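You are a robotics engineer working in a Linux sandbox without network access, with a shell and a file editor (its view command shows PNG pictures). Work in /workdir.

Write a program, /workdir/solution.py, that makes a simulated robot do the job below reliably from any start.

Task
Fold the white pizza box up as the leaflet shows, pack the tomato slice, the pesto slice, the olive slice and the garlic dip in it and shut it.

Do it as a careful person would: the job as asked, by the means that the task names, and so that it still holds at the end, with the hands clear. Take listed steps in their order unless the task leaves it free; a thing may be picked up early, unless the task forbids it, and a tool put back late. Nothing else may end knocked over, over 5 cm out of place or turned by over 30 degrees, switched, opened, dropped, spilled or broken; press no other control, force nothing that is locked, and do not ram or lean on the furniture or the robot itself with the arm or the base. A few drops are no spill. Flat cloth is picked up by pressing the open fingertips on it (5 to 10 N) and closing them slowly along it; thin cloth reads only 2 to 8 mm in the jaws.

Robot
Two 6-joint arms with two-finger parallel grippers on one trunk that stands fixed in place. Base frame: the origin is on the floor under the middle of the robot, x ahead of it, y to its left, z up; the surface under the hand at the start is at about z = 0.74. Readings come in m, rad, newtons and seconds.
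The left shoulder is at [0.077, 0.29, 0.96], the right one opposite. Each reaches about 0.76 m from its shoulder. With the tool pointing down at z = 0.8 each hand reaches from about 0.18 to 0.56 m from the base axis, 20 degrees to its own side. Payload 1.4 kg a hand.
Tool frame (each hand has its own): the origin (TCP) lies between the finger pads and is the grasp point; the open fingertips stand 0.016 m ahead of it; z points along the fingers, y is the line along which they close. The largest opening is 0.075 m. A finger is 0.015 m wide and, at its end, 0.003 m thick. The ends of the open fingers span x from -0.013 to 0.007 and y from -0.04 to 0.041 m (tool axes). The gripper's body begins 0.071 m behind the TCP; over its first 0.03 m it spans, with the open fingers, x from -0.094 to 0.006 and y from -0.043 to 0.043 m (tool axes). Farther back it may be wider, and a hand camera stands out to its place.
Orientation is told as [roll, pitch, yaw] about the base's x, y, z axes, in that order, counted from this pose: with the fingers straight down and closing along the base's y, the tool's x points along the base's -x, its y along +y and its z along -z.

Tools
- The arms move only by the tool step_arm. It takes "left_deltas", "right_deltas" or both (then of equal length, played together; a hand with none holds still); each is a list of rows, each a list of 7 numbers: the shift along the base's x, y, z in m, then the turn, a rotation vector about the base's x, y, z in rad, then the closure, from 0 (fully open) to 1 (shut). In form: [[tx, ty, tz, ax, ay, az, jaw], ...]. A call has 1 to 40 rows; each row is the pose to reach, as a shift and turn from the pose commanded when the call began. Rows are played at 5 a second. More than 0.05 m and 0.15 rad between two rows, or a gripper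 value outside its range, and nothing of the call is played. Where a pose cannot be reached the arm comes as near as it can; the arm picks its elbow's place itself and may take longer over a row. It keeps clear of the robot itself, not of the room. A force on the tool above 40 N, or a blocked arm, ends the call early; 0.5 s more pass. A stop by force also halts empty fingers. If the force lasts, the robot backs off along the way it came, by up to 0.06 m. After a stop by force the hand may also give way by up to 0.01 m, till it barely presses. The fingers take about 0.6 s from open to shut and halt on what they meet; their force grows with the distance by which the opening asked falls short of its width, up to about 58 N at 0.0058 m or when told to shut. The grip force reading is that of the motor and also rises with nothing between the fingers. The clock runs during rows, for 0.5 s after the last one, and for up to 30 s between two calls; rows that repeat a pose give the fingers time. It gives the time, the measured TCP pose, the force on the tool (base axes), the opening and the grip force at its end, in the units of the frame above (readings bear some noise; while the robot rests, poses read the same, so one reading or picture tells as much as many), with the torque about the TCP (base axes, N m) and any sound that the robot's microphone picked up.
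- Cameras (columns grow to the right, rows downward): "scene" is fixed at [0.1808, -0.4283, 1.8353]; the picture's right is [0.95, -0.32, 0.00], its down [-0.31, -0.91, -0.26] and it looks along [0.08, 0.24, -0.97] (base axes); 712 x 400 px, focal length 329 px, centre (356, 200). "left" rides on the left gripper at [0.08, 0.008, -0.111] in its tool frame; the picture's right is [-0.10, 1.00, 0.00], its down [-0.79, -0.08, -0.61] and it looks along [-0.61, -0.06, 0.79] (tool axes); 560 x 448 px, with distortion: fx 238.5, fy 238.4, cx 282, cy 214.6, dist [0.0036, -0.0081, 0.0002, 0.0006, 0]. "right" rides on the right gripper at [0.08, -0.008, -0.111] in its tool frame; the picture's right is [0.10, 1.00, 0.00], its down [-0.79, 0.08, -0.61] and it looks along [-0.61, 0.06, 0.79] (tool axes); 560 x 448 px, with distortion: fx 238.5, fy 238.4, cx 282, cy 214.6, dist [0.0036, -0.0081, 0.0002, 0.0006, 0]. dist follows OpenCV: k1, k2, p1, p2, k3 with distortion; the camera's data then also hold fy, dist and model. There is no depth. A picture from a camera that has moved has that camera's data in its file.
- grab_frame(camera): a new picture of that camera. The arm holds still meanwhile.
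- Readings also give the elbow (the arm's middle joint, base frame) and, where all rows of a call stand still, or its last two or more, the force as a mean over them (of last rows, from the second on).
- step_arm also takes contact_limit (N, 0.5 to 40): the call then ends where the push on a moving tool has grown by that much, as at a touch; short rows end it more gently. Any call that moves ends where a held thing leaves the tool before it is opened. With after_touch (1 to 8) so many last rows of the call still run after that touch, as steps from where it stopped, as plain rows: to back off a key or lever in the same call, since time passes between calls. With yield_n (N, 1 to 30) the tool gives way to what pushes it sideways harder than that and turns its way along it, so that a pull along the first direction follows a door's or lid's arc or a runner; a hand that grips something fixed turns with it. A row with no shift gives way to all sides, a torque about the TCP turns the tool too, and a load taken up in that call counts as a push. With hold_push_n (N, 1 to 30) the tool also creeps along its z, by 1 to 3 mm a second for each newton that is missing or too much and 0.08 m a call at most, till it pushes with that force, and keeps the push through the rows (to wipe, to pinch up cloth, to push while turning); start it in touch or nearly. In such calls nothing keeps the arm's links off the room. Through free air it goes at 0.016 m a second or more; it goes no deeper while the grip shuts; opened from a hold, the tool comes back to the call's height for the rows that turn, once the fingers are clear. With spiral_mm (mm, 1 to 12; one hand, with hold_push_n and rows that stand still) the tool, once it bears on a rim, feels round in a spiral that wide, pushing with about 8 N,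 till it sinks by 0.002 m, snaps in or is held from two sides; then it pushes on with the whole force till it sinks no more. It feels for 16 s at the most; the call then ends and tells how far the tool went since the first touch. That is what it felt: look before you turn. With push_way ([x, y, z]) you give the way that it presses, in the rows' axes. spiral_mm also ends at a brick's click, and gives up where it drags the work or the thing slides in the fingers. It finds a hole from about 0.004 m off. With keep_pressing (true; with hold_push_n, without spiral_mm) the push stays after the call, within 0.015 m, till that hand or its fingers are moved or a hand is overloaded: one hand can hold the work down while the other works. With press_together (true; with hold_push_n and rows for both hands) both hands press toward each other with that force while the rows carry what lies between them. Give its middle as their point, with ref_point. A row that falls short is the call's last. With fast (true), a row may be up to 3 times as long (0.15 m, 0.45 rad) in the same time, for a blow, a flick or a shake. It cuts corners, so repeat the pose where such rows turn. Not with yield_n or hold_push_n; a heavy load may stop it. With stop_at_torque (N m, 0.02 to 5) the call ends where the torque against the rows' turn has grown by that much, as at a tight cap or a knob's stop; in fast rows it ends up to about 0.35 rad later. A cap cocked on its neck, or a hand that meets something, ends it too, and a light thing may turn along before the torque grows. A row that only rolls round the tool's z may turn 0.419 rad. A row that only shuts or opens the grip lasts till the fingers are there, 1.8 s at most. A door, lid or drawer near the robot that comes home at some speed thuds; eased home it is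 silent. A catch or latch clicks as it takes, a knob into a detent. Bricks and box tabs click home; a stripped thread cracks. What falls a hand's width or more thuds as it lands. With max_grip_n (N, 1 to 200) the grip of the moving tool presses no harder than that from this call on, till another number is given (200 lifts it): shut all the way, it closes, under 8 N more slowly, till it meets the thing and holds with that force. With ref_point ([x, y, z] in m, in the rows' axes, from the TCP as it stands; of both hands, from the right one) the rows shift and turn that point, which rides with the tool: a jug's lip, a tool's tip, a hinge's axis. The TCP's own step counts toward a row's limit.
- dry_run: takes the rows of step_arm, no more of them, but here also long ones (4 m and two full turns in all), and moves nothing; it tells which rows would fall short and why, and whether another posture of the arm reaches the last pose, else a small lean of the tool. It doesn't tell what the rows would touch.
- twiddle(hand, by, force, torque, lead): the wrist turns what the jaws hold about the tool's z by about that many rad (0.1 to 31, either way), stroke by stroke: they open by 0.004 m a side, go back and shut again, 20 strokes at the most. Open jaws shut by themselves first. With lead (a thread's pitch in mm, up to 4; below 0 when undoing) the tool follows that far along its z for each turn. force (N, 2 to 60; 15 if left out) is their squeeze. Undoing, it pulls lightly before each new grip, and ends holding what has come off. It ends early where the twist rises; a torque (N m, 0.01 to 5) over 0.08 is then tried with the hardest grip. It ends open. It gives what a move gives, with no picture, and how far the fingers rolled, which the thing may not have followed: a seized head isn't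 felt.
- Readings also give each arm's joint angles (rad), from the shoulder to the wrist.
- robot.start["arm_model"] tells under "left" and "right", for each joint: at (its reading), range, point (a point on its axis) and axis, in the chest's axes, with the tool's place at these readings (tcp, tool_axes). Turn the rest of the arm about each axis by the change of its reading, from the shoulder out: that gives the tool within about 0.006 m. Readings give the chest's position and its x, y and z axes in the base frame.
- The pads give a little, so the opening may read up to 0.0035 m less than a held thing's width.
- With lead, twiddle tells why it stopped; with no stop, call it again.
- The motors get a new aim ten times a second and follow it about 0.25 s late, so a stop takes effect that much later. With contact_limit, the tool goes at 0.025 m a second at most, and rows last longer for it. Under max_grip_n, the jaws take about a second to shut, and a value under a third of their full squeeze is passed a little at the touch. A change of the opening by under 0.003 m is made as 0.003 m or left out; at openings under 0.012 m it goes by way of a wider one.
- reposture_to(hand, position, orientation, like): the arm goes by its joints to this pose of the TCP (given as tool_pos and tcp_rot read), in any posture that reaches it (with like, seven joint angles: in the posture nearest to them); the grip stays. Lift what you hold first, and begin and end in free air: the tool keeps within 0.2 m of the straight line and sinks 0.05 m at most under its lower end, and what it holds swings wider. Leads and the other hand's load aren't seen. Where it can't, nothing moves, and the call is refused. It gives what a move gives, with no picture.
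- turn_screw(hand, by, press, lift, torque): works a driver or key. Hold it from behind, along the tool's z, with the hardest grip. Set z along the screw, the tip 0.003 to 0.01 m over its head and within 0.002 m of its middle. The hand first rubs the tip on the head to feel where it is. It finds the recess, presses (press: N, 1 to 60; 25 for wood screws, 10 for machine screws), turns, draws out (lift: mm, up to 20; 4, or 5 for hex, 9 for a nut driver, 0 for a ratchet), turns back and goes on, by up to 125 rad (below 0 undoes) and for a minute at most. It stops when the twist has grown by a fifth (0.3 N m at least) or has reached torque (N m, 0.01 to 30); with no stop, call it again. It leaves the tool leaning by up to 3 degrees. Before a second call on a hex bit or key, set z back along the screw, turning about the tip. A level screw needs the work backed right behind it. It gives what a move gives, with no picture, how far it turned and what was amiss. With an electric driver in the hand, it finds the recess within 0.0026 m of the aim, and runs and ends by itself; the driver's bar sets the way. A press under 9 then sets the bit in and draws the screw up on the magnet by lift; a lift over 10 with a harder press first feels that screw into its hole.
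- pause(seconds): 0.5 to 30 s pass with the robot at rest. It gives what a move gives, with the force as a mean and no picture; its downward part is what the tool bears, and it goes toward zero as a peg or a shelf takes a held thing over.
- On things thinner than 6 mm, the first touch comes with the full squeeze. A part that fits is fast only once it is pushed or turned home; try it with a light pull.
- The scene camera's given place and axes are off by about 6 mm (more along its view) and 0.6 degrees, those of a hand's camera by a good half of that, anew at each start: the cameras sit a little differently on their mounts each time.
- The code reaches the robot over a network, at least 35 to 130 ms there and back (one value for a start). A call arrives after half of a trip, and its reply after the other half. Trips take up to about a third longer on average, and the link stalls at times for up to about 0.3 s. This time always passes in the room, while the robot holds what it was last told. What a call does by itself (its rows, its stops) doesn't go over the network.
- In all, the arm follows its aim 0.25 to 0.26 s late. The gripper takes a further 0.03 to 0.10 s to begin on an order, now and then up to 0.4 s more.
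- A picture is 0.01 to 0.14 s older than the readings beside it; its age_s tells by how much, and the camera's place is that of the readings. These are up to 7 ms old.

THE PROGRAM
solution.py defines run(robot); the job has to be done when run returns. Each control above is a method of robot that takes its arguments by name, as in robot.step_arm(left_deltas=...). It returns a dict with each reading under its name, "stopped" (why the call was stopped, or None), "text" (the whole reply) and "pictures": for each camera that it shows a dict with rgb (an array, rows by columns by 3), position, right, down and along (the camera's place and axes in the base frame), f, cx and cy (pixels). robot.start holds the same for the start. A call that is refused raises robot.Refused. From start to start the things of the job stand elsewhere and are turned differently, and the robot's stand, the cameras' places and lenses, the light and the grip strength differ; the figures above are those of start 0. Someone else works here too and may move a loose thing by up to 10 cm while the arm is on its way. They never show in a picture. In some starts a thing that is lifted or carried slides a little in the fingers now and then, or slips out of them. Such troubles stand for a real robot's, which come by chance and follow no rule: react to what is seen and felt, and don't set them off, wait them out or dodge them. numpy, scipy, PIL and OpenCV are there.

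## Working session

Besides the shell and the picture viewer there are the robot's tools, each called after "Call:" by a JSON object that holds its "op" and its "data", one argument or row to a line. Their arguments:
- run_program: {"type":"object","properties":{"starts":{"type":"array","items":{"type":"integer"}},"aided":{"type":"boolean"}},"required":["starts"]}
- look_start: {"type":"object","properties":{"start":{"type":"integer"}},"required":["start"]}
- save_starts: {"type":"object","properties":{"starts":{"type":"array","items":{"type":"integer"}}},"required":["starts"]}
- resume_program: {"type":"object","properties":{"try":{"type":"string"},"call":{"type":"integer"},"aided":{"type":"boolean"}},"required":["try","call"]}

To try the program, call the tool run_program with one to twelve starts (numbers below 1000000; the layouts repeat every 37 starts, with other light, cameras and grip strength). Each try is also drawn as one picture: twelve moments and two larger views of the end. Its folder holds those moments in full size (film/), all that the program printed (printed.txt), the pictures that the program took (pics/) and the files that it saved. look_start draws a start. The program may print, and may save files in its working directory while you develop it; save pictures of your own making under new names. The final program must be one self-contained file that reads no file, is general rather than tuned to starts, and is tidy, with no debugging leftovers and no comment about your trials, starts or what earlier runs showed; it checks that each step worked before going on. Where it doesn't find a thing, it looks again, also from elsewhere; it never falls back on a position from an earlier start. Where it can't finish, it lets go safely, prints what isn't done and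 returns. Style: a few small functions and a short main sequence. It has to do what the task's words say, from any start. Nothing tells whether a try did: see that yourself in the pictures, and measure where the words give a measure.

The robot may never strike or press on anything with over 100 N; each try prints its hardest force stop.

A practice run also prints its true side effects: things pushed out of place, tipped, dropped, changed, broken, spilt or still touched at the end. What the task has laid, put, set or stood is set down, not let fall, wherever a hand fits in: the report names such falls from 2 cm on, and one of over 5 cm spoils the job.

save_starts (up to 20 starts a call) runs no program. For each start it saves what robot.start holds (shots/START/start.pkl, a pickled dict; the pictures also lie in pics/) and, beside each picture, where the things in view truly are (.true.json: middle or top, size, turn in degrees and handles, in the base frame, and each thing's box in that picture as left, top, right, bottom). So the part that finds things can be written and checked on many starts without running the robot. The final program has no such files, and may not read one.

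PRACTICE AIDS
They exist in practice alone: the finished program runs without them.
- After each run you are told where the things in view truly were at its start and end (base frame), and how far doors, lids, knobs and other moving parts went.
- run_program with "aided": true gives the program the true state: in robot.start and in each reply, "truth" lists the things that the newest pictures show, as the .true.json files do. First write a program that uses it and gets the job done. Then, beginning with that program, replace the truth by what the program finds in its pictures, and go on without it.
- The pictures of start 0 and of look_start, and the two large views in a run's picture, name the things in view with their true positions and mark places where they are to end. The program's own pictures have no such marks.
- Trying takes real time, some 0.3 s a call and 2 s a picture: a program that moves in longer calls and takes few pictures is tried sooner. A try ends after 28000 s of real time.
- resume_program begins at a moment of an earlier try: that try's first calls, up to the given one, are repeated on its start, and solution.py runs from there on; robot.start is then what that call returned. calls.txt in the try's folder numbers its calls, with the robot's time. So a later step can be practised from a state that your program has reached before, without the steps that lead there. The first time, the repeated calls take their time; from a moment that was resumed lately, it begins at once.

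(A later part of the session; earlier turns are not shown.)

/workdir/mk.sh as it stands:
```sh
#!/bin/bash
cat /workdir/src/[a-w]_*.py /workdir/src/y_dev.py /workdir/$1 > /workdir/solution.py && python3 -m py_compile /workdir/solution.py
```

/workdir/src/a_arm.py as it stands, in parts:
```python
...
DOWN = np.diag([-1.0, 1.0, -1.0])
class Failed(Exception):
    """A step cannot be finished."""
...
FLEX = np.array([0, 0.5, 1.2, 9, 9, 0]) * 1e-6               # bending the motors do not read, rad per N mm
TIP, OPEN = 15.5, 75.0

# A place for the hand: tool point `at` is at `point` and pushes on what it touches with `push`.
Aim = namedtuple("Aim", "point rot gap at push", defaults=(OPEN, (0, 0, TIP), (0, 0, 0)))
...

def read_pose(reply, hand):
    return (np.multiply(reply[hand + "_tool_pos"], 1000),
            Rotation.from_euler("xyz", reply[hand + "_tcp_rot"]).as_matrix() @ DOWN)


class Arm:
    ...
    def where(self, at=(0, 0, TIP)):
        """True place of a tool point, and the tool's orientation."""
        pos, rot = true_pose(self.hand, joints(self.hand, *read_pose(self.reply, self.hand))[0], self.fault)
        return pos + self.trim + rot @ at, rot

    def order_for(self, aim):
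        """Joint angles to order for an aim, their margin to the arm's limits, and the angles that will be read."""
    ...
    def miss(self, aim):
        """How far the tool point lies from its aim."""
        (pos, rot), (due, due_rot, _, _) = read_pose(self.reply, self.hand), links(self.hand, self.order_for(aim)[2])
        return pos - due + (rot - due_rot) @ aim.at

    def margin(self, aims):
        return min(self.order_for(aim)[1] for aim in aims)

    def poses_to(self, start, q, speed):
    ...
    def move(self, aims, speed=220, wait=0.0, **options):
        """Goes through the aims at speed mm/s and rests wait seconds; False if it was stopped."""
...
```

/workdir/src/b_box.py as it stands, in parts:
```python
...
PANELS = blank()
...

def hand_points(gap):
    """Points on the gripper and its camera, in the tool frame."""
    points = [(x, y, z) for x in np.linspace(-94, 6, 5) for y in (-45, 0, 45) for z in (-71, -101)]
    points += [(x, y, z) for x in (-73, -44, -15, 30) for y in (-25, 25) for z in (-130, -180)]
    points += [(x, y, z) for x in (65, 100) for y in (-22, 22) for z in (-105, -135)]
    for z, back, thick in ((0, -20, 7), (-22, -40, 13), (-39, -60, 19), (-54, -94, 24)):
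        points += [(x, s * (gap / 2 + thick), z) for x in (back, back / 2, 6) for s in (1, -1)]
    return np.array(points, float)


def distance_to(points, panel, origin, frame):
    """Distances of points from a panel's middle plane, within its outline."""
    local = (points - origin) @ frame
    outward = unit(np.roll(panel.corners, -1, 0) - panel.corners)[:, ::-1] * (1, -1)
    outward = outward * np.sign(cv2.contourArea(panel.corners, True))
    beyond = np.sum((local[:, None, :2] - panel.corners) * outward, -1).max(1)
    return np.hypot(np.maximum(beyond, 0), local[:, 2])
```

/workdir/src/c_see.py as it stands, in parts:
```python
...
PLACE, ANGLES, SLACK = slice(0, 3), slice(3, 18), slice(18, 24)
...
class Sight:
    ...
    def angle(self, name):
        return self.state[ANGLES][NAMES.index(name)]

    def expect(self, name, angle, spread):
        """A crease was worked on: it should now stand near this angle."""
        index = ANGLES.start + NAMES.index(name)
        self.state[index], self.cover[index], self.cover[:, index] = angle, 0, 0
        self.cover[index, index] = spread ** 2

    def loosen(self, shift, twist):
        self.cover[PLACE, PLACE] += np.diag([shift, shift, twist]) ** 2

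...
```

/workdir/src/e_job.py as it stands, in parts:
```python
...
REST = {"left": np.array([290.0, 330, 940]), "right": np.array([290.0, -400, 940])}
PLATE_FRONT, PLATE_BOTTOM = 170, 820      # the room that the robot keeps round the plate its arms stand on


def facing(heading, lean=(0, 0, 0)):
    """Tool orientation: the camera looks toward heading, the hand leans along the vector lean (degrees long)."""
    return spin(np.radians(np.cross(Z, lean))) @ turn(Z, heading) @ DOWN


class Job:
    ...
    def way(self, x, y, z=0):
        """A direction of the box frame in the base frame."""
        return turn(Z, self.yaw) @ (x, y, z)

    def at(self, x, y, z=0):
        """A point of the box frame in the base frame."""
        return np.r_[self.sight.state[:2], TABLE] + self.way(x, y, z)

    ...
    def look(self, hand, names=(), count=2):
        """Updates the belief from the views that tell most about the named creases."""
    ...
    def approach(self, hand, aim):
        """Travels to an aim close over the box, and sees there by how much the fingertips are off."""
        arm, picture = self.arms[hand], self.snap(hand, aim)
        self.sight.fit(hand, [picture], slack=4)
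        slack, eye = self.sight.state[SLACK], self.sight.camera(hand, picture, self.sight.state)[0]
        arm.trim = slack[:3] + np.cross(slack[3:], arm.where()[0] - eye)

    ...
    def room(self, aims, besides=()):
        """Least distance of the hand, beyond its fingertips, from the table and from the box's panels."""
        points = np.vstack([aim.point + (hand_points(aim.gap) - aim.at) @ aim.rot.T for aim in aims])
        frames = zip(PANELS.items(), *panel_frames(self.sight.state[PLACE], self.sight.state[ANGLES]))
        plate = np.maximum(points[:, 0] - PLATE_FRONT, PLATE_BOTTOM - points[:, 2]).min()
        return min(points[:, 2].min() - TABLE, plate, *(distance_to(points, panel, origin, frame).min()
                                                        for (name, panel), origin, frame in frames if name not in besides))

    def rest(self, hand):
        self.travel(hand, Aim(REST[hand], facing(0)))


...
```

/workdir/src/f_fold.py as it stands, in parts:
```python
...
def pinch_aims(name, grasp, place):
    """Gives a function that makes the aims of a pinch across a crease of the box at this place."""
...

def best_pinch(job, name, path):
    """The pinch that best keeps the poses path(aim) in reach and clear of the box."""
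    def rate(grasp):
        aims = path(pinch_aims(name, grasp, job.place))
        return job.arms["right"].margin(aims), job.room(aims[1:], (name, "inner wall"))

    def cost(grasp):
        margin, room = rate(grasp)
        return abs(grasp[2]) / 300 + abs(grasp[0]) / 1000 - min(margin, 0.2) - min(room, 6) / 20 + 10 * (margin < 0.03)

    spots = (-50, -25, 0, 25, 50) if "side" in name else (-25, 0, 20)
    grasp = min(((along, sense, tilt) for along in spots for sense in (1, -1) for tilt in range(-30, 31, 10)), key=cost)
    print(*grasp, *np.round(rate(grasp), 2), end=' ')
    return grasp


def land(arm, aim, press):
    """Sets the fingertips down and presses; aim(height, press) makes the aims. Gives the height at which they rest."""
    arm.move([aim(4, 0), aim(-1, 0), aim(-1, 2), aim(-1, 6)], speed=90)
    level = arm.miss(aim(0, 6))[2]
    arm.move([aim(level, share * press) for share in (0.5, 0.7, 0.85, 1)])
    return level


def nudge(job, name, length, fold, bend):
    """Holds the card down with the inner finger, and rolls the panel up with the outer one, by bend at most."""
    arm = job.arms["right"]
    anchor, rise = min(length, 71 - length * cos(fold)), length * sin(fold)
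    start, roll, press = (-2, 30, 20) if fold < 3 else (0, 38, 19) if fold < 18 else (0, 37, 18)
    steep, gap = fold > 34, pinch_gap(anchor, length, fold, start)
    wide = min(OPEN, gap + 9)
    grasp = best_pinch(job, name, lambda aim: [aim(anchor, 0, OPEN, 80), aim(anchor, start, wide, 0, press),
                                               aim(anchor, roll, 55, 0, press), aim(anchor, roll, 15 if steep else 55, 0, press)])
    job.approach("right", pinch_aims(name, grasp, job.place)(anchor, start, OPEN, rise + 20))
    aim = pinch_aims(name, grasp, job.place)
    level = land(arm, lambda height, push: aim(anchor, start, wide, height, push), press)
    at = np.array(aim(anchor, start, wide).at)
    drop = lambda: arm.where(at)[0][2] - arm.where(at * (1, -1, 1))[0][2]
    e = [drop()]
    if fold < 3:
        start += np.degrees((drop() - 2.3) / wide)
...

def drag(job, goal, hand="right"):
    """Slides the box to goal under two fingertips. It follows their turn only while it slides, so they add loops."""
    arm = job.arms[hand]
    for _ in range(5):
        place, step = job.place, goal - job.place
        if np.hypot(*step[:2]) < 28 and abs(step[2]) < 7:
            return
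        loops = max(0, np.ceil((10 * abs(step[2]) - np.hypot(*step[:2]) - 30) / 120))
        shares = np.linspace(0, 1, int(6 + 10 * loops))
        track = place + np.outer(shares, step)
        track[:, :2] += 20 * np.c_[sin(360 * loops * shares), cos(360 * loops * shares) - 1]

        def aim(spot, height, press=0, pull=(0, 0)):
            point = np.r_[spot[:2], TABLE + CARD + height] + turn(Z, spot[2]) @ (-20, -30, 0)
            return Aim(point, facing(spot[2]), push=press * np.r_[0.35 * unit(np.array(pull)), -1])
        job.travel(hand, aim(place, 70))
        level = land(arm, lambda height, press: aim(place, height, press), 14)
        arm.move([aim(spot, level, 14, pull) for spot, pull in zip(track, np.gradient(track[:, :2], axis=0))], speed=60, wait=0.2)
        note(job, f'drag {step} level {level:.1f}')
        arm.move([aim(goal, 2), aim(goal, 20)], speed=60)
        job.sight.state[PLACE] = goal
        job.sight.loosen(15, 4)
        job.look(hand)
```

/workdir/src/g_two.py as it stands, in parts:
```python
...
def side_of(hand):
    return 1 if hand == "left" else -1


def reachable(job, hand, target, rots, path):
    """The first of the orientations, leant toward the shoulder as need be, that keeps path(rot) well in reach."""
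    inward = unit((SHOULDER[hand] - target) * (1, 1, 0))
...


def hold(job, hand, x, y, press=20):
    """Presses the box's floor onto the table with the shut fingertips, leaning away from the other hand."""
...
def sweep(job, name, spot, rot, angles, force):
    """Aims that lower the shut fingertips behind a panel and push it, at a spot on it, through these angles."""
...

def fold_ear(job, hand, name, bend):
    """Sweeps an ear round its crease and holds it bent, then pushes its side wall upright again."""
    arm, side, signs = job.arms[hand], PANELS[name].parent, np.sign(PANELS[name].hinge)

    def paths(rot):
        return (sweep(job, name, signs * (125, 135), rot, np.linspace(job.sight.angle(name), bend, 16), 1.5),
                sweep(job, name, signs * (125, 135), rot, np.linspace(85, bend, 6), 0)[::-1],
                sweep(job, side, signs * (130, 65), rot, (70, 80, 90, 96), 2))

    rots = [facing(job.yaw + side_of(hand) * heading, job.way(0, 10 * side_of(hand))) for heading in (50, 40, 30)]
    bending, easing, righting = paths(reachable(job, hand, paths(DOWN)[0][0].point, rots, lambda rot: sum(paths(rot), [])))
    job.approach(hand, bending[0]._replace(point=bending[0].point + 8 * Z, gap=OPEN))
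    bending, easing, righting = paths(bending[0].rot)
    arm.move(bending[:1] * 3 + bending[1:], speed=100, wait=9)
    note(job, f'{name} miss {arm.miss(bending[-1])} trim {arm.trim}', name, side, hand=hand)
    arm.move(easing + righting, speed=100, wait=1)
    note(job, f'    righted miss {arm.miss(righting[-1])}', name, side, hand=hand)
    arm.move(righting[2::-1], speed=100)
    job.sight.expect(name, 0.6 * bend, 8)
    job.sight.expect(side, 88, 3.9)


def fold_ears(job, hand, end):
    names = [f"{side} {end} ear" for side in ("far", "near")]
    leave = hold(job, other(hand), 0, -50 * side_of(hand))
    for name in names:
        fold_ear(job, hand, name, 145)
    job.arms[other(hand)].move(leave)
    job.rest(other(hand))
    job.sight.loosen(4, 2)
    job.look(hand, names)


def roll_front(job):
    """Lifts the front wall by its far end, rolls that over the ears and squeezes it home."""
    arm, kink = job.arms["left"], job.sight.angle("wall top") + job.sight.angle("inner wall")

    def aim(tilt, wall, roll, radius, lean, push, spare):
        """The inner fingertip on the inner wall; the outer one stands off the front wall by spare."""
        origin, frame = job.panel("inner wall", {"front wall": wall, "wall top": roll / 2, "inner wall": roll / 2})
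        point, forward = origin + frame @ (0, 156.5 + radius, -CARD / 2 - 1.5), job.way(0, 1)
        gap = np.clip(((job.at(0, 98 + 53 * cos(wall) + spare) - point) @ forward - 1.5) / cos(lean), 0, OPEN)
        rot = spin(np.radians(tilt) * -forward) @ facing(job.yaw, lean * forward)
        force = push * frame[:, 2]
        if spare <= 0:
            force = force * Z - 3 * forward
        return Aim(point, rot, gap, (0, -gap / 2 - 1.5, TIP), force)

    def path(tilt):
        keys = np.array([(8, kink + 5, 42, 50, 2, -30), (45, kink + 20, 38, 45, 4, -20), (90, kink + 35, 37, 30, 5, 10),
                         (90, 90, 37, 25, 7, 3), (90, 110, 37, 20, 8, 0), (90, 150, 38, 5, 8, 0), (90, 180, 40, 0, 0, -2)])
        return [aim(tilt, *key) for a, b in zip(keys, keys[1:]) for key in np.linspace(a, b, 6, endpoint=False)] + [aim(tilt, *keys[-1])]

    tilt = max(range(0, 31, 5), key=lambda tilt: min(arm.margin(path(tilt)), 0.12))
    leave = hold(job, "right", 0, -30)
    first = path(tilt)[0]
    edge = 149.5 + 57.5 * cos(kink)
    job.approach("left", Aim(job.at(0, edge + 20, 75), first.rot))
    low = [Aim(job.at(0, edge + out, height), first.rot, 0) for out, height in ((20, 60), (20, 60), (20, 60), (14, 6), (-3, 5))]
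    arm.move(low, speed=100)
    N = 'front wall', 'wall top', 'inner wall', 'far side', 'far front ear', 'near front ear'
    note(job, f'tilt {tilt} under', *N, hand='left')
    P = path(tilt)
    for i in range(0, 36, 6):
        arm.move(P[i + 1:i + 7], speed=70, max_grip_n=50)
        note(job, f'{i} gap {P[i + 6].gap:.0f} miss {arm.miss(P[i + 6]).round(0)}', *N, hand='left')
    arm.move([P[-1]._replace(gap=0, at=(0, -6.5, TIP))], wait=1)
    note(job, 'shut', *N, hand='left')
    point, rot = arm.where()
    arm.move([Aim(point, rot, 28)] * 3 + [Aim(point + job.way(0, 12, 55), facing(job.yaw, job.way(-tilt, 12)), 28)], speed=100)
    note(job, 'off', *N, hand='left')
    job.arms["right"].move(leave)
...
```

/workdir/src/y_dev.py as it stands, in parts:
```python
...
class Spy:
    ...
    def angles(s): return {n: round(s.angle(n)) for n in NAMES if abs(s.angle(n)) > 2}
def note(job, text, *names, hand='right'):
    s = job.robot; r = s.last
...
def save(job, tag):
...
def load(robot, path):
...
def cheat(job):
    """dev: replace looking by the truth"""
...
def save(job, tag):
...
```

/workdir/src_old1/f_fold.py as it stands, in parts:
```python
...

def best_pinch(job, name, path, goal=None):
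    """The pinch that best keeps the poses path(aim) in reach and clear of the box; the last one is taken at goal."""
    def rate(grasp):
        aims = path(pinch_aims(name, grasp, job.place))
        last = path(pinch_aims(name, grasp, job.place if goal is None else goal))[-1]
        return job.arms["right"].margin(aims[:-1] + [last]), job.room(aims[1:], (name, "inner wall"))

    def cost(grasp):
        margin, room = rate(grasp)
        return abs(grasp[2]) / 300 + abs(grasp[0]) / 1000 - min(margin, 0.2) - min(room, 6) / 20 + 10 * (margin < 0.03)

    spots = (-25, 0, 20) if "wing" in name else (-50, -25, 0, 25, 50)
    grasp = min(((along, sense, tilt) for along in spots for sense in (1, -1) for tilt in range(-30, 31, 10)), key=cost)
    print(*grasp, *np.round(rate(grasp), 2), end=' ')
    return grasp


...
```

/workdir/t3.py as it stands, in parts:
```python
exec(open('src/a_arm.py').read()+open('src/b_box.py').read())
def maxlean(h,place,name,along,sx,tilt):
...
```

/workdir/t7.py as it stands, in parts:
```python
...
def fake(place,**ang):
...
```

```bash
cd /workdir; python3 - <<'E'
s=open('src/b_box.py').read()
a=s.index('def hand_points'); b=s.index('def distance_to')
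hp=s[a:b]; s=s[:a]+s[b:]; open('src/b_box.py','w').write(s)
s=open('src/a_arm.py').read()
s=s.replace("def read_pose(",hp+'''def hand_at(aim):
    return aim.point + (hand_points(aim.gap) - aim.at) @ aim.rot.T


def read_pose(''')
s=s.replace("TIP, OPEN = 15.5, 75.0\n","TIP, OPEN = 15.5, 75.0\nPLATE_FRONT, PLATE_BOTTOM = 180, 815                         # the room that the robot keeps round its own plate\n")
s=s.replace('''        return min(self.order_for(aim)[1] for aim in aims)
''','''        """How well the aims keep from the joints' limits (rad) and from the robot's plate (100 mm)."""
        points = np.vstack([hand_at(aim) for aim in aims])
        return min(np.maximum(points[:, 0] - PLATE_FRONT, PLATE_BOTTOM - points[:, 2]).min() / 100,
                   *(self.order_for(aim)[1] for aim in aims))
''')
open('src/a_arm.py','w').write(s)
s=open('src/e_job.py').read()
s=s.replace("PLATE_FRONT, PLATE_BOTTOM = 170, 820      # the room that the robot keeps round the plate its arms stand on\n","")
s=s.replace("aim.point + (hand_points(aim.gap) - aim.at) @ aim.rot.T for aim in aims","hand_at(aim) for aim in aims")
s=s.replace("points[:, 0] - PLATE_FRONT, PLATE","points[:, 0] - PLATE_FRONT + 15, PLATE")
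open('src/e_job.py','w').write(s)
s=open('src/f_fold.py').read()
s=s.replace('''def drag(''','''def shift(job, goal, name="far side"):
    """Takes the box by an upright wall and slides it to goal."""
    arm = job.arms["right"]
    if np.hypot(*(goal - job.place)[:2]) < 12 and abs(goal[2] - job.yaw) < 4:
        return
    grasp = best_pinch(job, name, lambda aim: [aim(20, 0, 40, 75), aim(20, 0, 40, 20)], goal)
    job.approach("right", pinch_aims(name, grasp, job.place)(37, 0, OPEN, 70))
    aim = pinch_aims(name, grasp, job.place)
    arm.move([aim(20, 0, 40, 60), aim(20, 0, 40, 15)] + [aim(2, 0, 0, 15)] * 5, speed=120, max_grip_n=35)
    note(job, 'shift')
    if 0.8 < arm.gap < 8:
        arm.move([pinch_aims(name, grasp, place)(2, 0, 0, 15.5) for place in np.linspace(job.place, goal, 6)], speed=80)
        job.sight.state[PLACE], aim = goal, pinch_aims(name, grasp, goal)
    arm.move([aim(20, 0, 40, 15)] * 3 + [aim(20, 0, 40, 75)], speed=120)
    job.sight.loosen(6, 3)
    job.look("right", [name])


def drag(''')
s=s.replace('''def best_pinch(job, name, path):
    """The pinch that best keeps the poses path(aim) in reach and clear of the box."""
    def rate(grasp):
        aims = path(pinch_aims(name, grasp, job.place))
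        return job.arms["right"].margin(aims),''','''def best_pinch(job, name, path, goal=None):
    """The pinch that best keeps the poses path(aim) clear of the box and in reach, also with the box at goal."""
    def rate(grasp):
        aims = path(pinch_aims(name, grasp, job.place))
        later = [] if goal is None else path(pinch_aims(name, grasp, goal))
        return job.arms["right"].margin(aims + later),''')
open('src/f_fold.py','w').write(s)
E
cat > t9.py <<'E'
from t7 import *
np.set_printoptions(precision=2,suppress=True,linewidth=200)
def ears(job,hand,end):
    m=[]
    for side in ('far','near'):
        name=f'{side} {end} ear'; signs=np.sign(PANELS[name].hinge)
        def paths(rot): return sweep(job,name,signs*(125,135),rot,np.linspace(-13,145,5),1.5)+sweep(job,side+' side',signs*(130,65),rot,(70,96),2)
        rots=[facing(job.yaw+side_of(hand)*h,job.way(0,10*side_of(hand))) for h in (50,40,30)]
        rot=reachable(job,hand,paths(DOWN)[0].point,rots,paths); m+=[job.arms[hand].margin(paths(rot)),np.degrees(np.arccos(-rot[2,2]))]
    return '%5.2f/%2d %5.2f/%2d'%tuple(m)
for hand,end in (('left','front'),('right','back')):
  print(end)
  for yaw in (-20,-10,0,10):
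    for y in (-20,-70,-120):
        print(yaw,y,' | '.join(ears(fake((x,y,yaw),far_side=88,near_side=88),hand,end) for x in (350,375,400)))
E
python3 t9.py
```

```text
front
-20 -20  0.30/15 -0.23/10 |  0.29/18  0.02/10 |  0.28/23  0.27/10
-20 -70  0.28/19 -0.23/10 |  0.28/24  0.02/10 |  0.27/28  0.27/10
-20 -120  0.22/24 -0.23/10 |  0.23/29  0.02/10 |  0.23/33  0.27/10
-10 -20  0.17/10 -0.37/10 |  0.15/12 -0.12/10 |  0.13/15  0.13/10
-10 -70  0.16/12 -0.37/10 |  0.15/16 -0.12/10 |  0.15/20  0.13/10
-10 -120  0.33/21 -0.37/10 |  0.12/21 -0.12/10 |  0.12/25  0.13/10
0 -20  0.48/10 -0.44/10 |  0.25/10 -0.19/10 |  0.23/12  0.06/10
0 -70  0.28/10 -0.44/10 |  0.27/13 -0.19/10 |  0.26/17  0.06/10
0 -120  0.25/13 -0.44/10 |  0.25/17 -0.19/10 |  0.25/22  0.06/10
10 -20  0.53/10 -0.56/10 |  0.56/10 -0.31/10 |  0.35/10 -0.06/10
10 -70  0.43/10 -0.56/10 |  0.40/10 -0.31/10 |  0.18/10 -0.06/10
10 -120  0.33/10 -0.56/10 |  0.18/10 -0.31/10 |  0.18/13 -0.06/10
back
-20 -20  0.45/10 -0.60/10 |  0.47/10 -0.35/10 |  0.50/10 -0.10/10
-20 -70  0.59/10 -0.60/10 |  0.61/10 -0.35/10 |  0.62/10 -0.10/10
-20 -120  0.74/10 -0.60/10 |  0.74/10 -0.35/10 |  0.67/10 -0.10/10
-10 -20  0.63/10 -0.56/10 |  0.62/10 -0.31/10 |  0.46/10 -0.06/10
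-10 -70  0.71/10 -0.56/10 |  0.64/10 -0.31/10 |  0.55/10 -0.06/10
-10 -120  0.68/10 -0.56/10 |  0.62/10 -0.31/10 |  0.54/10 -0.06/10
0 -20  0.57/10 -0.44/10 |  0.38/10 -0.19/10 |  0.14/10  0.06/10
0 -70  0.58/10 -0.44/10 |  0.49/10 -0.19/10 |  0.25/10  0.06/10
0 -120  0.56/10 -0.44/10 |  0.48/10 -0.19/10 |  0.31/10  0.06/10
10 -20  0.31/10 -0.37/10 |  0.29/12 -0.12/10 |  0.27/15  0.13/10
10 -70  0.44/10 -0.37/10 |  0.21/10 -0.12/10 |  0.18/11  0.13/10
10 -120  0.43/10 -0.37/10 |  0.28/10 -0.12/10 |  0.23/11  0.13/10
```

```bash
cd /workdir; python3 - <<'E'
s=open('src/g_two.py').read()
s=s.replace("[facing(job.yaw + side_of(hand) * heading, job.way(0, 10 * side_of(hand))) for heading in (50, 40, 30)]","[facing(job.yaw - side_of(hand) * 90, job.way(x, 25 * side_of(hand))) for x in (0, 10)]")
open('src/g_two.py','w').write(s)
s=open('t9.py').read()
s=s.replace("[facing(job.yaw+side_of(hand)*h,job.way(0,10*side_of(hand))) for h in (50,40,30)]","[facing(job.yaw - side_of(hand) * 90, job.way(x, 25 * side_of(hand))) for x in (0, 10)]").replace("(-20,-10,0,10)","(-10,0,10)").replace("(-20,-70,-120)","(-50,-120)")
open('t9.py','w').write(s)
E
python3 t9.py
cat > x2.py <<'E'
def run(robot):
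    job=load(robot,'047_start8/ck_three'); cheat(job); job.look('right'); shift(job,np.array((385,-100,0.))); job.rest('right')
    fold_ears(job,'left','front'); print(job.robot.angles()); save(job,'ears')
    roll_front(job); print(job.robot.angles()); save(job,'front')
E
sed -i 's/(8, kink + 5, 42, 50, 2, -30), (45, kink + 20, 38, 45, 4, -20)/(8, kink + 5, 42, 43, 2, -30), (45, kink + 20, 38, 40, 4, -20)/' src/g_two.py; ./mk.sh x2.py
```

```text
front
-10 -50  0.26/25  0.18/26 |  0.26/26  0.26/25 |  0.26/29  0.51/25
-10 -120  0.33/30  0.18/26 |  0.13/30  0.26/25 |  0.13/33  0.51/25
0 -50  0.56/25  0.09/26 |  0.34/25  0.20/25 |  0.33/27  0.45/25
0 -120  0.21/25  0.09/26 |  0.22/28  0.20/25 |  0.23/31  0.45/25
10 -50  0.87/25 -0.12/26 |  0.65/25  0.13/26 |  0.43/25  0.23/25
10 -120  0.52/25 -0.12/26 |  0.32/25  0.13/26 |  0.33/28  0.23/25
back
-10 -50  0.86/25 -0.12/26 |  0.80/25  0.13/26 |  0.73/25  0.23/25
-10 -120  0.66/25 -0.12/26 |  0.66/25  0.13/26 |  0.66/25  0.23/25
0 -50  0.70/25  0.09/26 |  0.63/25  0.20/25 |  0.44/25  0.45/25
0 -120  0.51/25  0.09/26 |  0.51/25  0.20/25 |  0.48/25  0.45/25
10 -50  0.54/25  0.18/26 |  0.41/25  0.26/25 |  0.17/25  0.51/25
10 -120  0.36/25  0.18/26 |  0.36/25  0.26/25 |  0.28/25  0.27/25
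```

Call:
{"op": "resume_program", "data": {
  "try": "047_start8",
  "call": 257,
  "aided": true
}}

```text
start 8: the program crashed; ended at 691 s after 18 calls; force stops 0; side effects: slice box is still touched; picture: runs/049_start8/film.png
truly, at the start (base frame, m): white pizza box middle [0.399, -0.154, 0.741], turned -171.0 degrees; tomato slice middle [0.366, 0.359, 0.749], turned 42.0 degrees; white pizza box inside top [0.399, -0.156, 0.743], turned -171.0 degrees; pesto slice middle [0.314, 0.171, 0.749], turned 22.0 degrees; olive slice middle [0.558, 0.223, 0.749], turned 63.0 degrees; garlic dip middle [0.426, 0.245, 0.751], turned -50.0 degrees; white pizza box right front ear middle [0.263, -0.052, 0.741], turned to -0.0 degrees (shut 90.0, open 0.0); white pizza box front wall middle [0.38, -0.032, 0.741], turned to -0.0 degrees (shut 90.0, open 0.0); white pizza box wall top middle [0.375, -0.003, 0.741], turned to -0.0 degrees (shut 90.0, open 0.0); white pizza box right side middle [0.282, -0.173, 0.741], turned to 0.0 degrees (shut 90.0, open 0.0); white pizza box inner wall middle [0.371, 0.026, 0.741], turned to -0.0 degrees (shut 90.0, open 0.0); white pizza box left front ear middle [0.497, -0.015, 0.741], turned to -0.0 degrees (shut 90.0, open 0.0); white pizza box left side middle [0.516, -0.136, 0.741], turned to 0.0 degrees (shut 90.0, open 0.0); white pizza box right back ear middle [0.302, -0.294, 0.741], turned to 0.0 degrees (shut 90.0, open 0.0); white pizza box back wall middle [0.418, -0.276, 0.741], turned to -0.0 degrees (shut 90.0, open 0.0); white pizza box left back ear middle [0.535, -0.257, 0.741], turned to 0.0 degrees (shut 90.0, open 0.0)
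truly, at the end (base frame, m): white pizza box middle [0.339, -0.133, 0.741], turned -172.0 degrees; tomato slice middle [0.366, 0.359, 0.749], turned 42.0 degrees; white pizza box inside top [0.339, -0.134, 0.743], turned -172.0 degrees; pesto slice middle [0.314, 0.171, 0.749], turned 22.0 degrees; olive slice middle [0.558, 0.223, 0.749], turned 63.0 degrees; garlic dip middle [0.426, 0.245, 0.751], turned -50.0 degrees; white pizza box right front ear middle [0.225, -0.025, 0.768], turned to -12.8 degrees (shut 90.0, open 0.0); white pizza box back wall middle [0.356, -0.255, 0.741], turned to 0.0 degrees (shut 90.0, open 0.0); white pizza box right side middle [0.248, -0.145, 0.768], turned to 88.0 degrees (shut 90.0, open 0.0); white pizza box left side middle [0.431, -0.12, 0.768], turned to 88.3 degrees (shut 90.0, open 0.0); white pizza box right back ear middle [0.257, -0.267, 0.768], turned to -13.1 degrees (shut 90.0, open 0.0); white pizza box left back ear middle [0.453, -0.24, 0.768], turned to -12.8 degrees (shut 90.0, open 0.0); white pizza box front wall middle [0.323, -0.01, 0.742], turned to 0.1 degrees (shut 90.0, open 0.0); white pizza box wall top middle [0.319, 0.019, 0.742], turned to 4.6 degrees (shut 90.0, open 0.0); white pizza box inner wall middle [0.315, 0.047, 0.751], turned to 16.2 degrees (shut 90.0, open 0.0); white pizza box lid middle [0.371, -0.372, 0.741], turned to -0.0 degrees (shut 90.0, open 0.0)
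truly, parts that move: white pizza box right front ear turns from 90 (shut) to 0 (open) degrees: -0 at the start, -12.8 to -0 on the way, -12.8 at the end; white pizza box front wall turns from 90 (shut) to 0 (open) degrees: -0 at the start, -5.3 to 0.4 on the way, 0.1 at the end; white pizza box wall top turns from 90 (shut) to 0 (open) degrees: -0 at the start, -0 to 5.2 on the way, 4.6 at the end; white pizza box right side turns from 90 (shut) to 0 (open) degrees: 0 at the start, 0 to 88.1 on the way, 88 at the end; white pizza box inner wall turns from 90 (shut) to 0 (open) degrees: -0 at the start, -0 to 16.3 on the way, 16.2 at the end; white pizza box left front ear turns from 90 (shut) to 0 (open) degrees: -0 at the start, -12.5 to 17 on the way, 1.4 at the end; white pizza box left side turns from 90 (shut) to 0 (open) degrees: 0 at the start, 0 to 111.1 on the way, 88.3 at the end; white pizza box right back ear turns from 90 (shut) to 0 (open) degrees: 0 at the start, -13.1 to 0 on the way, -13.1 at the end
0 -1 0 0.29 37.0 shift | gap 10/0 F-1,0,0 box343,-132,7 
(resync [-2.9 -0.3 -1.1]) hold level 0.3 | gap 3/0 F2,0,22 box341,-132,7 
far front ear miss [15.2 29.8 -2. ] trim [0.6 0.9 0.5] | 16.1 111.1 gap 0/44 F4,9,3 box341,-133,7 1
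    righted miss [-5.8  2.6 -2. ] | 1.4 95.4 gap 0/44 F3,-1,0 box340,-133,8 
   ! 274 stopped in row 7 (left hand): the arm was blocked (arm near the robot's body)
(resync [32.4 -4.4 -3.4])    ! 275  left hand out of reach, approached as far as the arm can: row 1 (row 1: the arm would meet the robot's body; short by 0.004 m and 0.0 rad)
Traceback (most recent call last):
  File "solution.py", line 1062, in run
    fold_ears(job,'left','front'); print(job.robot.angles()); save(job,'ears')
    ~~~~~~~~~^^^^^^^^^^^^^^^^^^^^
  File "solution.py", line 942, in fold_ears
    fold_ear(job, hand, name, 145)
    ~~~~~~~~^^^^^^^^^^^^^^^^^^^^^^
  File "solution.py", line 927, in fold_ear
    job.approach(hand, bending[0]._replace(point=bending[0].point + 8 * Z, gap=OPEN))
    ~~~~~~~~~~~~^^^^^^^^^^^^^^^^^^^^^^^^^^^^^^^^^^^^^^^^^^^^^^^^^^^^^^^^^^^^^^^^^^^^^
  File "solution.py", line 649, in approach
    arm, picture = self.arms[hand], self.snap(hand, aim)
                                    ~~~~~~~~~^^^^^^^^^^^
  File "solution.py", line 621, in snap
    self.travel(hand, aim)
    ~~~~~~~~~~~^^^^^^^^^^^
  File "solution.py", line 679, in travel
    arm.move([there], wait=0.2)
    ~~~~~~~~^^^^^^^^^^^^^^^^^^^
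  File "solution.py", line 200, in move
    return all(self.play(steps[i:i + 40], options) for i in range(0, len(steps), 40))
  File "solution.py", line 200, in <genexpr>
    return all(self.play(steps[i:i + 40], options) for i in range(0, len(steps), 40))
               ~~~~~~~~~^^^^^^^^^^^^^^^^^^^^^^^^^^
  File "solution.py", line 212, in play
    raise Failed(f"the {self.hand} arm falls short of its aim")
<run_path>.Failed: the left arm falls short of its aim
```

```bash
cd /workdir; python3 - <<'E'
s=open('src/f_fold.py').read()
a=s.index('def best_pinch'); b=s.index('def land')
s=s[:a]+'''def best_pinch(job, name, path, spots, tilts=range(-30, 31, 10), goal=None):
    """The pinch that best keeps the poses path(aim) clear of the box and in reach, also with the box at goal."""
    def rate(grasp):
        aims = path(pinch_aims(name, grasp, job.place))
        later = [] if goal is None else path(pinch_aims(name, grasp, goal))
        return job.arms["right"].margin(aims + later), job.room(aims[1:], (name, "inner wall"))

    def cost(grasp):
        margin, room = rate(grasp)
        return abs(grasp[2]) / 300 + abs(grasp[0]) / 1000 - min(margin, 0.2) - min(room, 6) / 20 + 10 * (margin < 0.02)

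    grasp = min(((along, sense, tilt) for along in spots for sense in (1, -1) for tilt in tilts), key=cost)
    print(*grasp, *np.round(rate(grasp), 2), end=' ')
    return grasp


'''+s[b:]
s=s.replace("aim(anchor, roll, 15 if steep else 55, 0, press)])","aim(anchor, roll, 15 if steep else 55, 0, press)],\n                       (-50, -25, 0, 25, 50) if \"side\" in name else (-25, 0, 20))")
a=s.index('def shift'); b=s.index('def drag')
s=s[:a]+'''def take_wall(job, name, spots, tilts, goal=None):
    """Shuts the right hand on an upright side wall. Gives the grasp."""
    arm = job.arms["right"]
    grasp = best_pinch(job, name, lambda aim: [aim(20, 0, 40, 75), aim(20, 0, 40, 20)], spots, tilts, goal)
    job.approach("right", pinch_aims(name, grasp, job.place)(37, 0, OPEN, 70))
    aim = pinch_aims(name, grasp, job.place)
    arm.move([aim(20, 0, 36, 60), aim(20, 0, 36, 15), aim(2, 0, 0, 15)], speed=120, wait=1.6, max_grip_n=50)
    note(job, 'take', name)
    if not 0.3 < arm.gap < 8:
        let_wall_go(job, name, grasp)
        raise Failed(f"the fingers missed the {name}")
    return grasp


def let_wall_go(job, name, grasp):
    aim = pinch_aims(name, grasp, job.place)
    job.arms["right"].move([aim(17, 0, 30, 15)] * 3 + [aim(17, 0, 30, 70)], speed=120)


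def shift(job, goal):
    """Takes the box by its far side and slides it to goal."""
    if np.hypot(*(goal - job.place)[:2]) < 12 and abs(goal[2] - job.yaw) < 4:
        return
    grasp = take_wall(job, "far side", (-30, 0, 30), range(-30, 31, 10), goal)
    job.arms["right"].move([pinch_aims("far side", grasp, place)(2, 0, 0, 15.5) for place in np.linspace(job.place, goal, 6)], speed=80)
    job.sight.state[PLACE] = goal
    let_wall_go(job, "far side", grasp)
    job.sight.loosen(6, 3)
    job.look("right", ["far side"])


'''+s[b:]
open('src/f_fold.py','w').write(s)
s=open('src/g_two.py').read()
a=s.index('def fold_ear('); b=s.index('def roll_front')
s=s[:a]+'''def fold_ear(job, hand, name, bend):
    """Sweeps an ear round its crease and holds it bent."""
    arm, spot = job.arms[hand], np.sign(PANELS[name].hinge) * (125, 137)

    def path(rot):
        return sweep(job, name, spot, rot, np.linspace(job.sight.angle(name), bend, 16), 1.5)

    rots = [facing(job.yaw - side_of(hand) * 90, job.way(x, 30 * side_of(hand))) for x in (0, 10)]
    first = path(reachable(job, hand, path(DOWN)[0].point, rots, path))[0]
    job.approach(hand, first._replace(point=first.point + 8 * Z, gap=OPEN))
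    bending = path(first.rot)
    arm.move(bending[:1] * 3 + bending[1:], speed=100, wait=9)
    note(job, f'{name} miss {arm.miss(bending[-1])} trim {arm.trim}', name, PANELS[name].parent, hand=hand)
    arm.move(sweep(job, name, spot, first.rot, np.linspace(85, bend, 6), 0)[::-1], speed=100)
    job.sight.expect(name, 0.6 * bend, 8)


def fold_front_ears(job):
    for side, s in (("far", 1), ("near", -1)):
        grasp = take_wall(job, side + " side", [-65 * s], [30 * s])
        job.sight.expect(side + " side", 90, 2)
        fold_ear(job, "left", side + " front ear", 147)
        job.rest("left")
        let_wall_go(job, side + " side", grasp)
        job.sight.expect(side + " side", 88, 3)
        job.sight.loosen(5, 2)
        job.look("right", [side + " front ear"])


def fold_back_ears(job):
    names = [side + " back ear" for side in ("far", "near")]
    leave = hold(job, "left", 0, 35)
    for name in names:
        fold_ear(job, "right", name, 147)
    job.arms["left"].move(leave)
    job.rest("left")
    job.sight.loosen(4, 2)
    job.look("right", names)


'''+s[b:]
open('src/g_two.py','w').write(s)
E
cat > x2.py <<'E'
def run(robot):
    job=load(robot,'047_start8/ck_three'); cheat(job); job.look('right'); shift(job,np.array((385,-100,0.))); save(job,'shift')
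    fold_front_ears(job); print(job.robot.angles()); save(job,'ears')
    roll_front(job); print(job.robot.angles()); save(job,'front')
E
./mk.sh x2.py
```

```text
(no output)
```

Call:
{"op": "resume_program", "data": {
  "try": "047_start8",
  "call": 257,
  "aided": true
}}

```text
start 8: the program ran to its end; ended at 778 s after 43 calls; force stops 0; side effects: none; picture: runs/050_start8/film.png
truly, at the start (base frame, m): white pizza box middle [0.399, -0.154, 0.741], turned -171.0 degrees; tomato slice middle [0.366, 0.359, 0.749], turned 42.0 degrees; white pizza box inside top [0.399, -0.156, 0.743], turned -171.0 degrees; pesto slice middle [0.314, 0.171, 0.749], turned 22.0 degrees; olive slice middle [0.558, 0.223, 0.749], turned 63.0 degrees; garlic dip middle [0.426, 0.245, 0.751], turned -50.0 degrees; white pizza box right front ear middle [0.263, -0.052, 0.741], turned to -0.0 degrees (shut 90.0, open 0.0); white pizza box front wall middle [0.38, -0.032, 0.741], turned to -0.0 degrees (shut 90.0, open 0.0); white pizza box wall top middle [0.375, -0.003, 0.741], turned to -0.0 degrees (shut 90.0, open 0.0); white pizza box right side middle [0.282, -0.173, 0.741], turned to 0.0 degrees (shut 90.0, open 0.0); white pizza box inner wall middle [0.371, 0.026, 0.741], turned to -0.0 degrees (shut 90.0, open 0.0); white pizza box left front ear middle [0.497, -0.015, 0.741], turned to -0.0 degrees (shut 90.0, open 0.0); white pizza box left side middle [0.516, -0.136, 0.741], turned to 0.0 degrees (shut 90.0, open 0.0); white pizza box right back ear middle [0.302, -0.294, 0.741], turned to 0.0 degrees (shut 90.0, open 0.0); white pizza box back wall middle [0.418, -0.276, 0.741], turned to -0.0 degrees (shut 90.0, open 0.0); white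 pizza box left back ear middle [0.535, -0.257, 0.741], turned to 0.0 degrees (shut 90.0, open 0.0)
truly, at the end (base frame, m): white pizza box middle [0.376, -0.106, 0.741], turned -180.0 degrees; tomato slice middle [0.366, 0.359, 0.749], turned 42.0 degrees; white pizza box inside top [0.376, -0.107, 0.743], turned -180.0 degrees; pesto slice middle [0.314, 0.171, 0.749], turned 22.0 degrees; olive slice middle [0.558, 0.223, 0.749], turned 63.0 degrees; garlic dip middle [0.426, 0.245, 0.751], turned -50.0 degrees; white pizza box inner wall middle [0.376, 0.003, 0.803], turned to 71.2 degrees (shut 90.0, open 0.0); white pizza box wall top middle [0.376, 0.025, 0.786], turned to 27.0 degrees (shut 90.0, open 0.0); white pizza box front wall middle [0.376, 0.008, 0.762], turned to 51.2 degrees (shut 90.0, open 0.0); white pizza box right front ear middle [0.314, -0.012, 0.769], turned to 88.9 degrees (shut 90.0, open 0.0); white pizza box left front ear middle [0.439, -0.012, 0.769], turned to 88.8 degrees (shut 90.0, open 0.0); white pizza box right side middle [0.284, -0.106, 0.768], turned to 88.6 degrees (shut 90.0, open 0.0); white pizza box left side middle [0.469, -0.105, 0.768], turned to 88.5 degrees (shut 90.0, open 0.0); white pizza box right lid wing middle [0.289, -0.35, 0.762], turned to 87.6 degrees (shut 90.0, open 0.0); white pizza box lid flap middle [0.377, -0.439, 0.764], turned to 86.8 degrees (shut 90.0, open 0.0); white pizza box lid middle [0.377, -0.347, 0.742], turned to -0.2 degrees (shut 90.0, open 0.0)
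truly, parts that move: white pizza box right front ear turns from 90 (shut) to 0 (open) degrees: -0 at the start, -12.8 to 149.9 on the way, 88.9 at the end; white pizza box front wall turns from 90 (shut) to 0 (open) degrees: -0 at the start, -0 to 90.6 on the way, 51.2 at the end; white pizza box wall top turns from 90 (shut) to 0 (open) degrees: -0 at the start, -0 to 56.6 on the way, 27 at the end; white pizza box right side turns from 90 (shut) to 0 (open) degrees: 0 at the start, 0 to 89.9 on the way, 88.6 at the end; white pizza box inner wall turns from 90 (shut) to 0 (open) degrees: -0 at the start, -0 to 130.1 on the way, 71.2 at the end; white pizza box left front ear turns from 90 (shut) to 0 (open) degrees: -0 at the start, -12.5 to 152.1 on the way, 88.8 at the end; white pizza box left side turns from 90 (shut) to 0 (open) degrees: 0 at the start, 0 to 90.5 on the way, 88.5 at the end; white pizza box right back ear turns from 90 (shut) to 0 (open) degrees: 0 at the start, -13.1 to 0 on the way, -13 at the end
0 -1 0 0.29 37.0 (resync [-2.9  0.5 -0.6]) take | 89.4 gap 2/50 F1,1,3 box343,-132,7 
CHECKPOINT shift call 264
-65 1 30 0.46 16.76 take | 90.4 gap 2/55 F0,0,1 box376,-103,0 
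   see 269 left 174 90 err [8.7 1.7 0.3] {'far back ear': (-3, -10)}
far front ear miss [ 5.7 -0.8  1.8] trim [1.8 1.1 0.9] | 152.0 90.5 gap 0/44 F-2,2,1 box373,-104,0 
65 1 -30 0.55 33.16 take | 89.8 gap 2/54 F2,0,1 box373,-103,1 
near front ear miss [-5.4  0.5 -0.4] trim [1.5 0.4 0.2] | 149.9 89.3 gap 0/44 F0,1,1 box378,-106,0 
{'far side': 88, 'far front ear': 90, 'far back ear': -9, 'near side': 89, 'near wing': 88, 'near front ear': 89, 'near back ear': -13}
CHECKPOINT ears call 284
hold level -0.2 | gap 2/0 F1,1,22 box376,-105,0 
tilt 0 under | 0.3 3.8 16.2 88.5 90.2 89.1 gap 0/44 F-1,0,1 box376,-105,0 
0 gap 0 miss [-0. -4.  2.] | 45.4 13.4 30.3 88.5 90.2 89.1 gap 0/43 F2,2,-2 box376,-105,0 
6 gap 48 miss [ 1. -4.  3.] | 90.5 16.2 35.4 88.5 90.2 90.1 gap 48/0 F1,1,4 box376,-105,0 
12 gap 50 miss [ 1.  1. -4.] | 85.9 19.5 80.2 88.5 90.2 89.3 gap 49/1 F-3,1,3 box376,-105,0 
18 gap 44 miss [ 1.  2. -5.] | 83.6 15.4 105.6 88.5 89.1 89.1 gap 43/2 F1,0,3 box376,-105,0 
24 gap 28 miss [-0. -0.  1.] | 90.5 16.2 130.1 88.5 90.1 90.1 gap 27/2 F-1,4,6 box376,-105,0 
30 gap 8 miss [-1. -1.  7.] | 90.6 46.4 126.7 89.1 90.0 90.0 gap 11/32 F-2,5,9 box376,-105,0 
shut | 90.6 56.6 122.7 89.3 90.0 90.0 gap 8/57 F2,2,8 box376,-105,0 
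off | 51.2 27.0 71.3 88.5 88.8 88.9 gap 28/0 F1,-2,0 box376,-106,0 
{'front wall': 51, 'wall top': 27, 'inner wall': 71, 'flap': 87, 'far side': 88, 'far front ear': 89, 'near side': 89, 'near wing': 88, 'near front ear': 89}
CHECKPOINT front call 300
```

```bash
cd /workdir; python3 - <<'E'
s=open('src/g_two.py').read()
s=s.replace("origin + frame @ (0, 156.5 + radius","origin + frame @ (-55, 156.5 + radius")
s=s.replace("tilt = max(range(0, 31, 5)","tilt = max(range(10, 31, 5)")
s=s.replace('job.at(0, edge + 20, 75)','job.at(-55, edge + 20, 75)').replace('job.at(0, edge + out, height)','job.at(-55, edge + out, height)')
a=s.index("    for i in range(0, 36, 6):")
s=s[:a]+'''    for i in range(0, 36, 18):
        arm.move(P[i + 1:i + 19], speed=70, max_grip_n=25)
        note(job, f'{i} gap {P[i + 18].gap:.0f} miss {arm.miss(P[i + 18]).round(0)}', *N, hand='left')
    right = job.arms["right"]
    ridge = job.at(60, 91, 58)

    def pressing(rot, height=0, push=0):
        return Aim(ridge + height * Z, rot, 0, push=-push * Z)

    rot = reachable(job, "right", ridge, [facing(job.yaw + 60, job.way(0, -20))], lambda rot: [pressing(rot, 30), pressing(rot, 0, 30)])
    right.move(leave + [pressing(rot, 25)])
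    for push in (0, 10, 20, 30):
        right.move([pressing(rot, -3 * (push > 0), push)] * 2, speed=60)
        note(job, f'push {push} miss {right.miss(pressing(rot, 0, push))}', *N)
    right.move([pressing(rot, -3, 15), pressing(rot, 0), pressing(rot, 25)], speed=60)
    note(job, 'left', *N, hand='left')
    job.rest("right")
    point, rot = arm.where()
    arm.move([Aim(point, rot, 28)] * 3 + [Aim(point + job.way(0, 0, 55), rot, 28)], speed=100)
    note(job, 'off', *N, hand='left')
'''
open('src/g_two.py','w').write(s)
E
cat > x2.py <<'E'
def run(robot):
    job=load(robot,'050_start8/ck_ears'); cheat(job)
    roll_front(job); print(job.robot.angles()); save(job,'front')
E
./mk.sh x2.py
```

```text
(no output)
```

Call:
{"op": "resume_program", "data": {
  "try": "050_start8",
  "call": 284,
  "aided": true
}}

```text
start 8: the program ran to its end; ended at 785 s after 17 calls; force stops 0; side effects: none; picture: runs/051_start8/film.png
truly, at the start (base frame, m): white pizza box middle [0.399, -0.154, 0.741], turned -171.0 degrees; tomato slice middle [0.366, 0.359, 0.749], turned 42.0 degrees; white pizza box inside top [0.399, -0.156, 0.743], turned -171.0 degrees; pesto slice middle [0.314, 0.171, 0.749], turned 22.0 degrees; olive slice middle [0.558, 0.223, 0.749], turned 63.0 degrees; garlic dip middle [0.426, 0.245, 0.751], turned -50.0 degrees; white pizza box right front ear middle [0.263, -0.052, 0.741], turned to -0.0 degrees (shut 90.0, open 0.0); white pizza box front wall middle [0.38, -0.032, 0.741], turned to -0.0 degrees (shut 90.0, open 0.0); white pizza box wall top middle [0.375, -0.003, 0.741], turned to -0.0 degrees (shut 90.0, open 0.0); white pizza box right side middle [0.282, -0.173, 0.741], turned to 0.0 degrees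 (shut 90.0, open 0.0); white pizza box inner wall middle [0.371, 0.026, 0.741], turned to -0.0 degrees (shut 90.0, open 0.0); white pizza box left front ear middle [0.497, -0.015, 0.741], turned to -0.0 degrees (shut 90.0, open 0.0); white pizza box left side middle [0.516, -0.136, 0.741], turned to 0.0 degrees (shut 90.0, open 0.0); white pizza box right back ear middle [0.302, -0.294, 0.741], turned to 0.0 degrees (shut 90.0, open 0.0); white pizza box back wall middle [0.418, -0.276, 0.741], turned to -0.0 degrees (shut 90.0, open 0.0); white pizza box left back ear middle [0.535, -0.257, 0.741], turned to 0.0 degrees (shut 90.0, open 0.0)
truly, at the end (base frame, m): white pizza box middle [0.375, -0.111, 0.741], turned -179.0 degrees; tomato slice middle [0.366, 0.359, 0.749], turned 42.0 degrees; white pizza box inside top [0.375, -0.113, 0.743], turned -179.0 degrees; pesto slice middle [0.311, 0.174, 0.748], turned 20.0 degrees; olive slice middle [0.558, 0.223, 0.749], turned 63.0 degrees; garlic dip middle [0.426, 0.245, 0.751], turned -50.0 degrees; white pizza box right front ear middle [0.31, -0.019, 0.769], turned to 89.2 degrees (shut 90.0, open 0.0); white pizza box front wall middle [0.372, 0.012, 0.742], turned to 0.2 degrees (shut 90.0, open 0.0); white pizza box right side middle [0.283, -0.113, 0.768], turned to 87.9 degrees (shut 90.0, open 0.0); white pizza box wall top middle [0.372, 0.042, 0.742], turned to 3.9 degrees (shut 90.0, open 0.0); white pizza box left front ear middle [0.436, -0.016, 0.769], turned to 88.8 degrees (shut 90.0, open 0.0); white pizza box inner wall middle [0.371, 0.07, 0.751], turned to 16.7 degrees (shut 90.0, open 0.0); white pizza box left side middle [0.467, -0.109, 0.768], turned to 88.5 degrees (shut 90.0, open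 0.0); white pizza box right lid wing middle [0.293, -0.358, 0.762], turned to 87.6 degrees (shut 90.0, open 0.0); white pizza box right back ear middle [0.279, -0.235, 0.768], turned to -13.0 degrees (shut 90.0, open 0.0); white pizza box lid flap middle [0.383, -0.445, 0.764], turned to 86.8 degrees (shut 90.0, open 0.0)
truly, parts that move: white pizza box right front ear turns from 90 (shut) to 0 (open) degrees: -0 at the start, -12.8 to 149.9 on the way, 89.2 at the end; white pizza box front wall turns from 90 (shut) to 0 (open) degrees: -0 at the start, -0 to 0.4 on the way, 0.2 at the end; white pizza box wall top turns from 90 (shut) to 0 (open) degrees: -0 at the start, -0.1 to 3.9 on the way, 3.9 at the end; white pizza box right side turns from 90 (shut) to 0 (open) degrees: 0 at the start, 0 to 89.9 on the way, 87.9 at the end; white pizza box inner wall turns from 90 (shut) to 0 (open) degrees: -0 at the start, -0 to 16.7 on the way, 16.7 at the end; white pizza box left front ear turns from 90 (shut) to 0 (open) degrees: -0 at the start, -12.5 to 152.1 on the way, 88.8 at the end; white pizza box left side turns from 90 (shut) to 0 (open) degrees: 0 at the start, 0 to 92 on the way, 88.5 at the end; white pizza box right back ear turns from 90 (shut) to 0 (open) degrees: 0 at the start, -13.1 to 0 on the way, -13 at the end
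hold level 0.1 | gap 2/0 F1,0,22 box376,-105,0 
tilt 10 under | -0.0 -0.1 8.3 88.4 90.2 89.0 gap 0/43 F-1,9,10 box376,-110,1 
0 gap 50 miss [ -5.  12. -11.] | 0.2 3.9 16.7 88.4 90.2 89.0 gap 51/0 F-1,2,1 box376,-110,1 
18 gap 8 miss [  4. -13.   3.] | 0.2 3.9 16.7 88.4 90.2 99.8 gap 8/1 F-1,2,1 box376,-110,1 
push 0 miss [ 1.2 -0.6  1. ] | 0.2 3.9 16.7 88.4 90.2 99.5 gap 0/4 F-1,0,0 box376,-111,1 
push 10 miss [-2.4 -6.5 -7.1] | 0.2 3.9 16.7 91.9 91.3 99.6 gap 0/3 F1,1,6 box375,-111,1 
push 20 miss [-2.2 -5.7 -7.4] | 0.2 3.9 16.7 92.0 91.3 99.6 gap 0/3 F0,0,18 box376,-111,1 
push 30 miss [-2.7 -6.7 -8.3] | 0.2 3.9 16.7 92.0 91.3 99.6 gap 0/3 F0,0,25 box376,-111,1 
left | 0.2 3.9 16.7 88.5 88.8 99.6 gap 7/0 F0,1,1 box375,-111,1 
off | 0.2 3.9 16.7 88.5 88.8 89.2 gap 28/0 F2,0,0 box375,-111,1 
{'wall top': 4, 'inner wall': 17, 'flap': 87, 'far side': 88, 'far front ear': 89, 'near side': 88, 'near wing': 88, 'near front ear': 89, 'near back ear': -13}
CHECKPOINT front call 301
```

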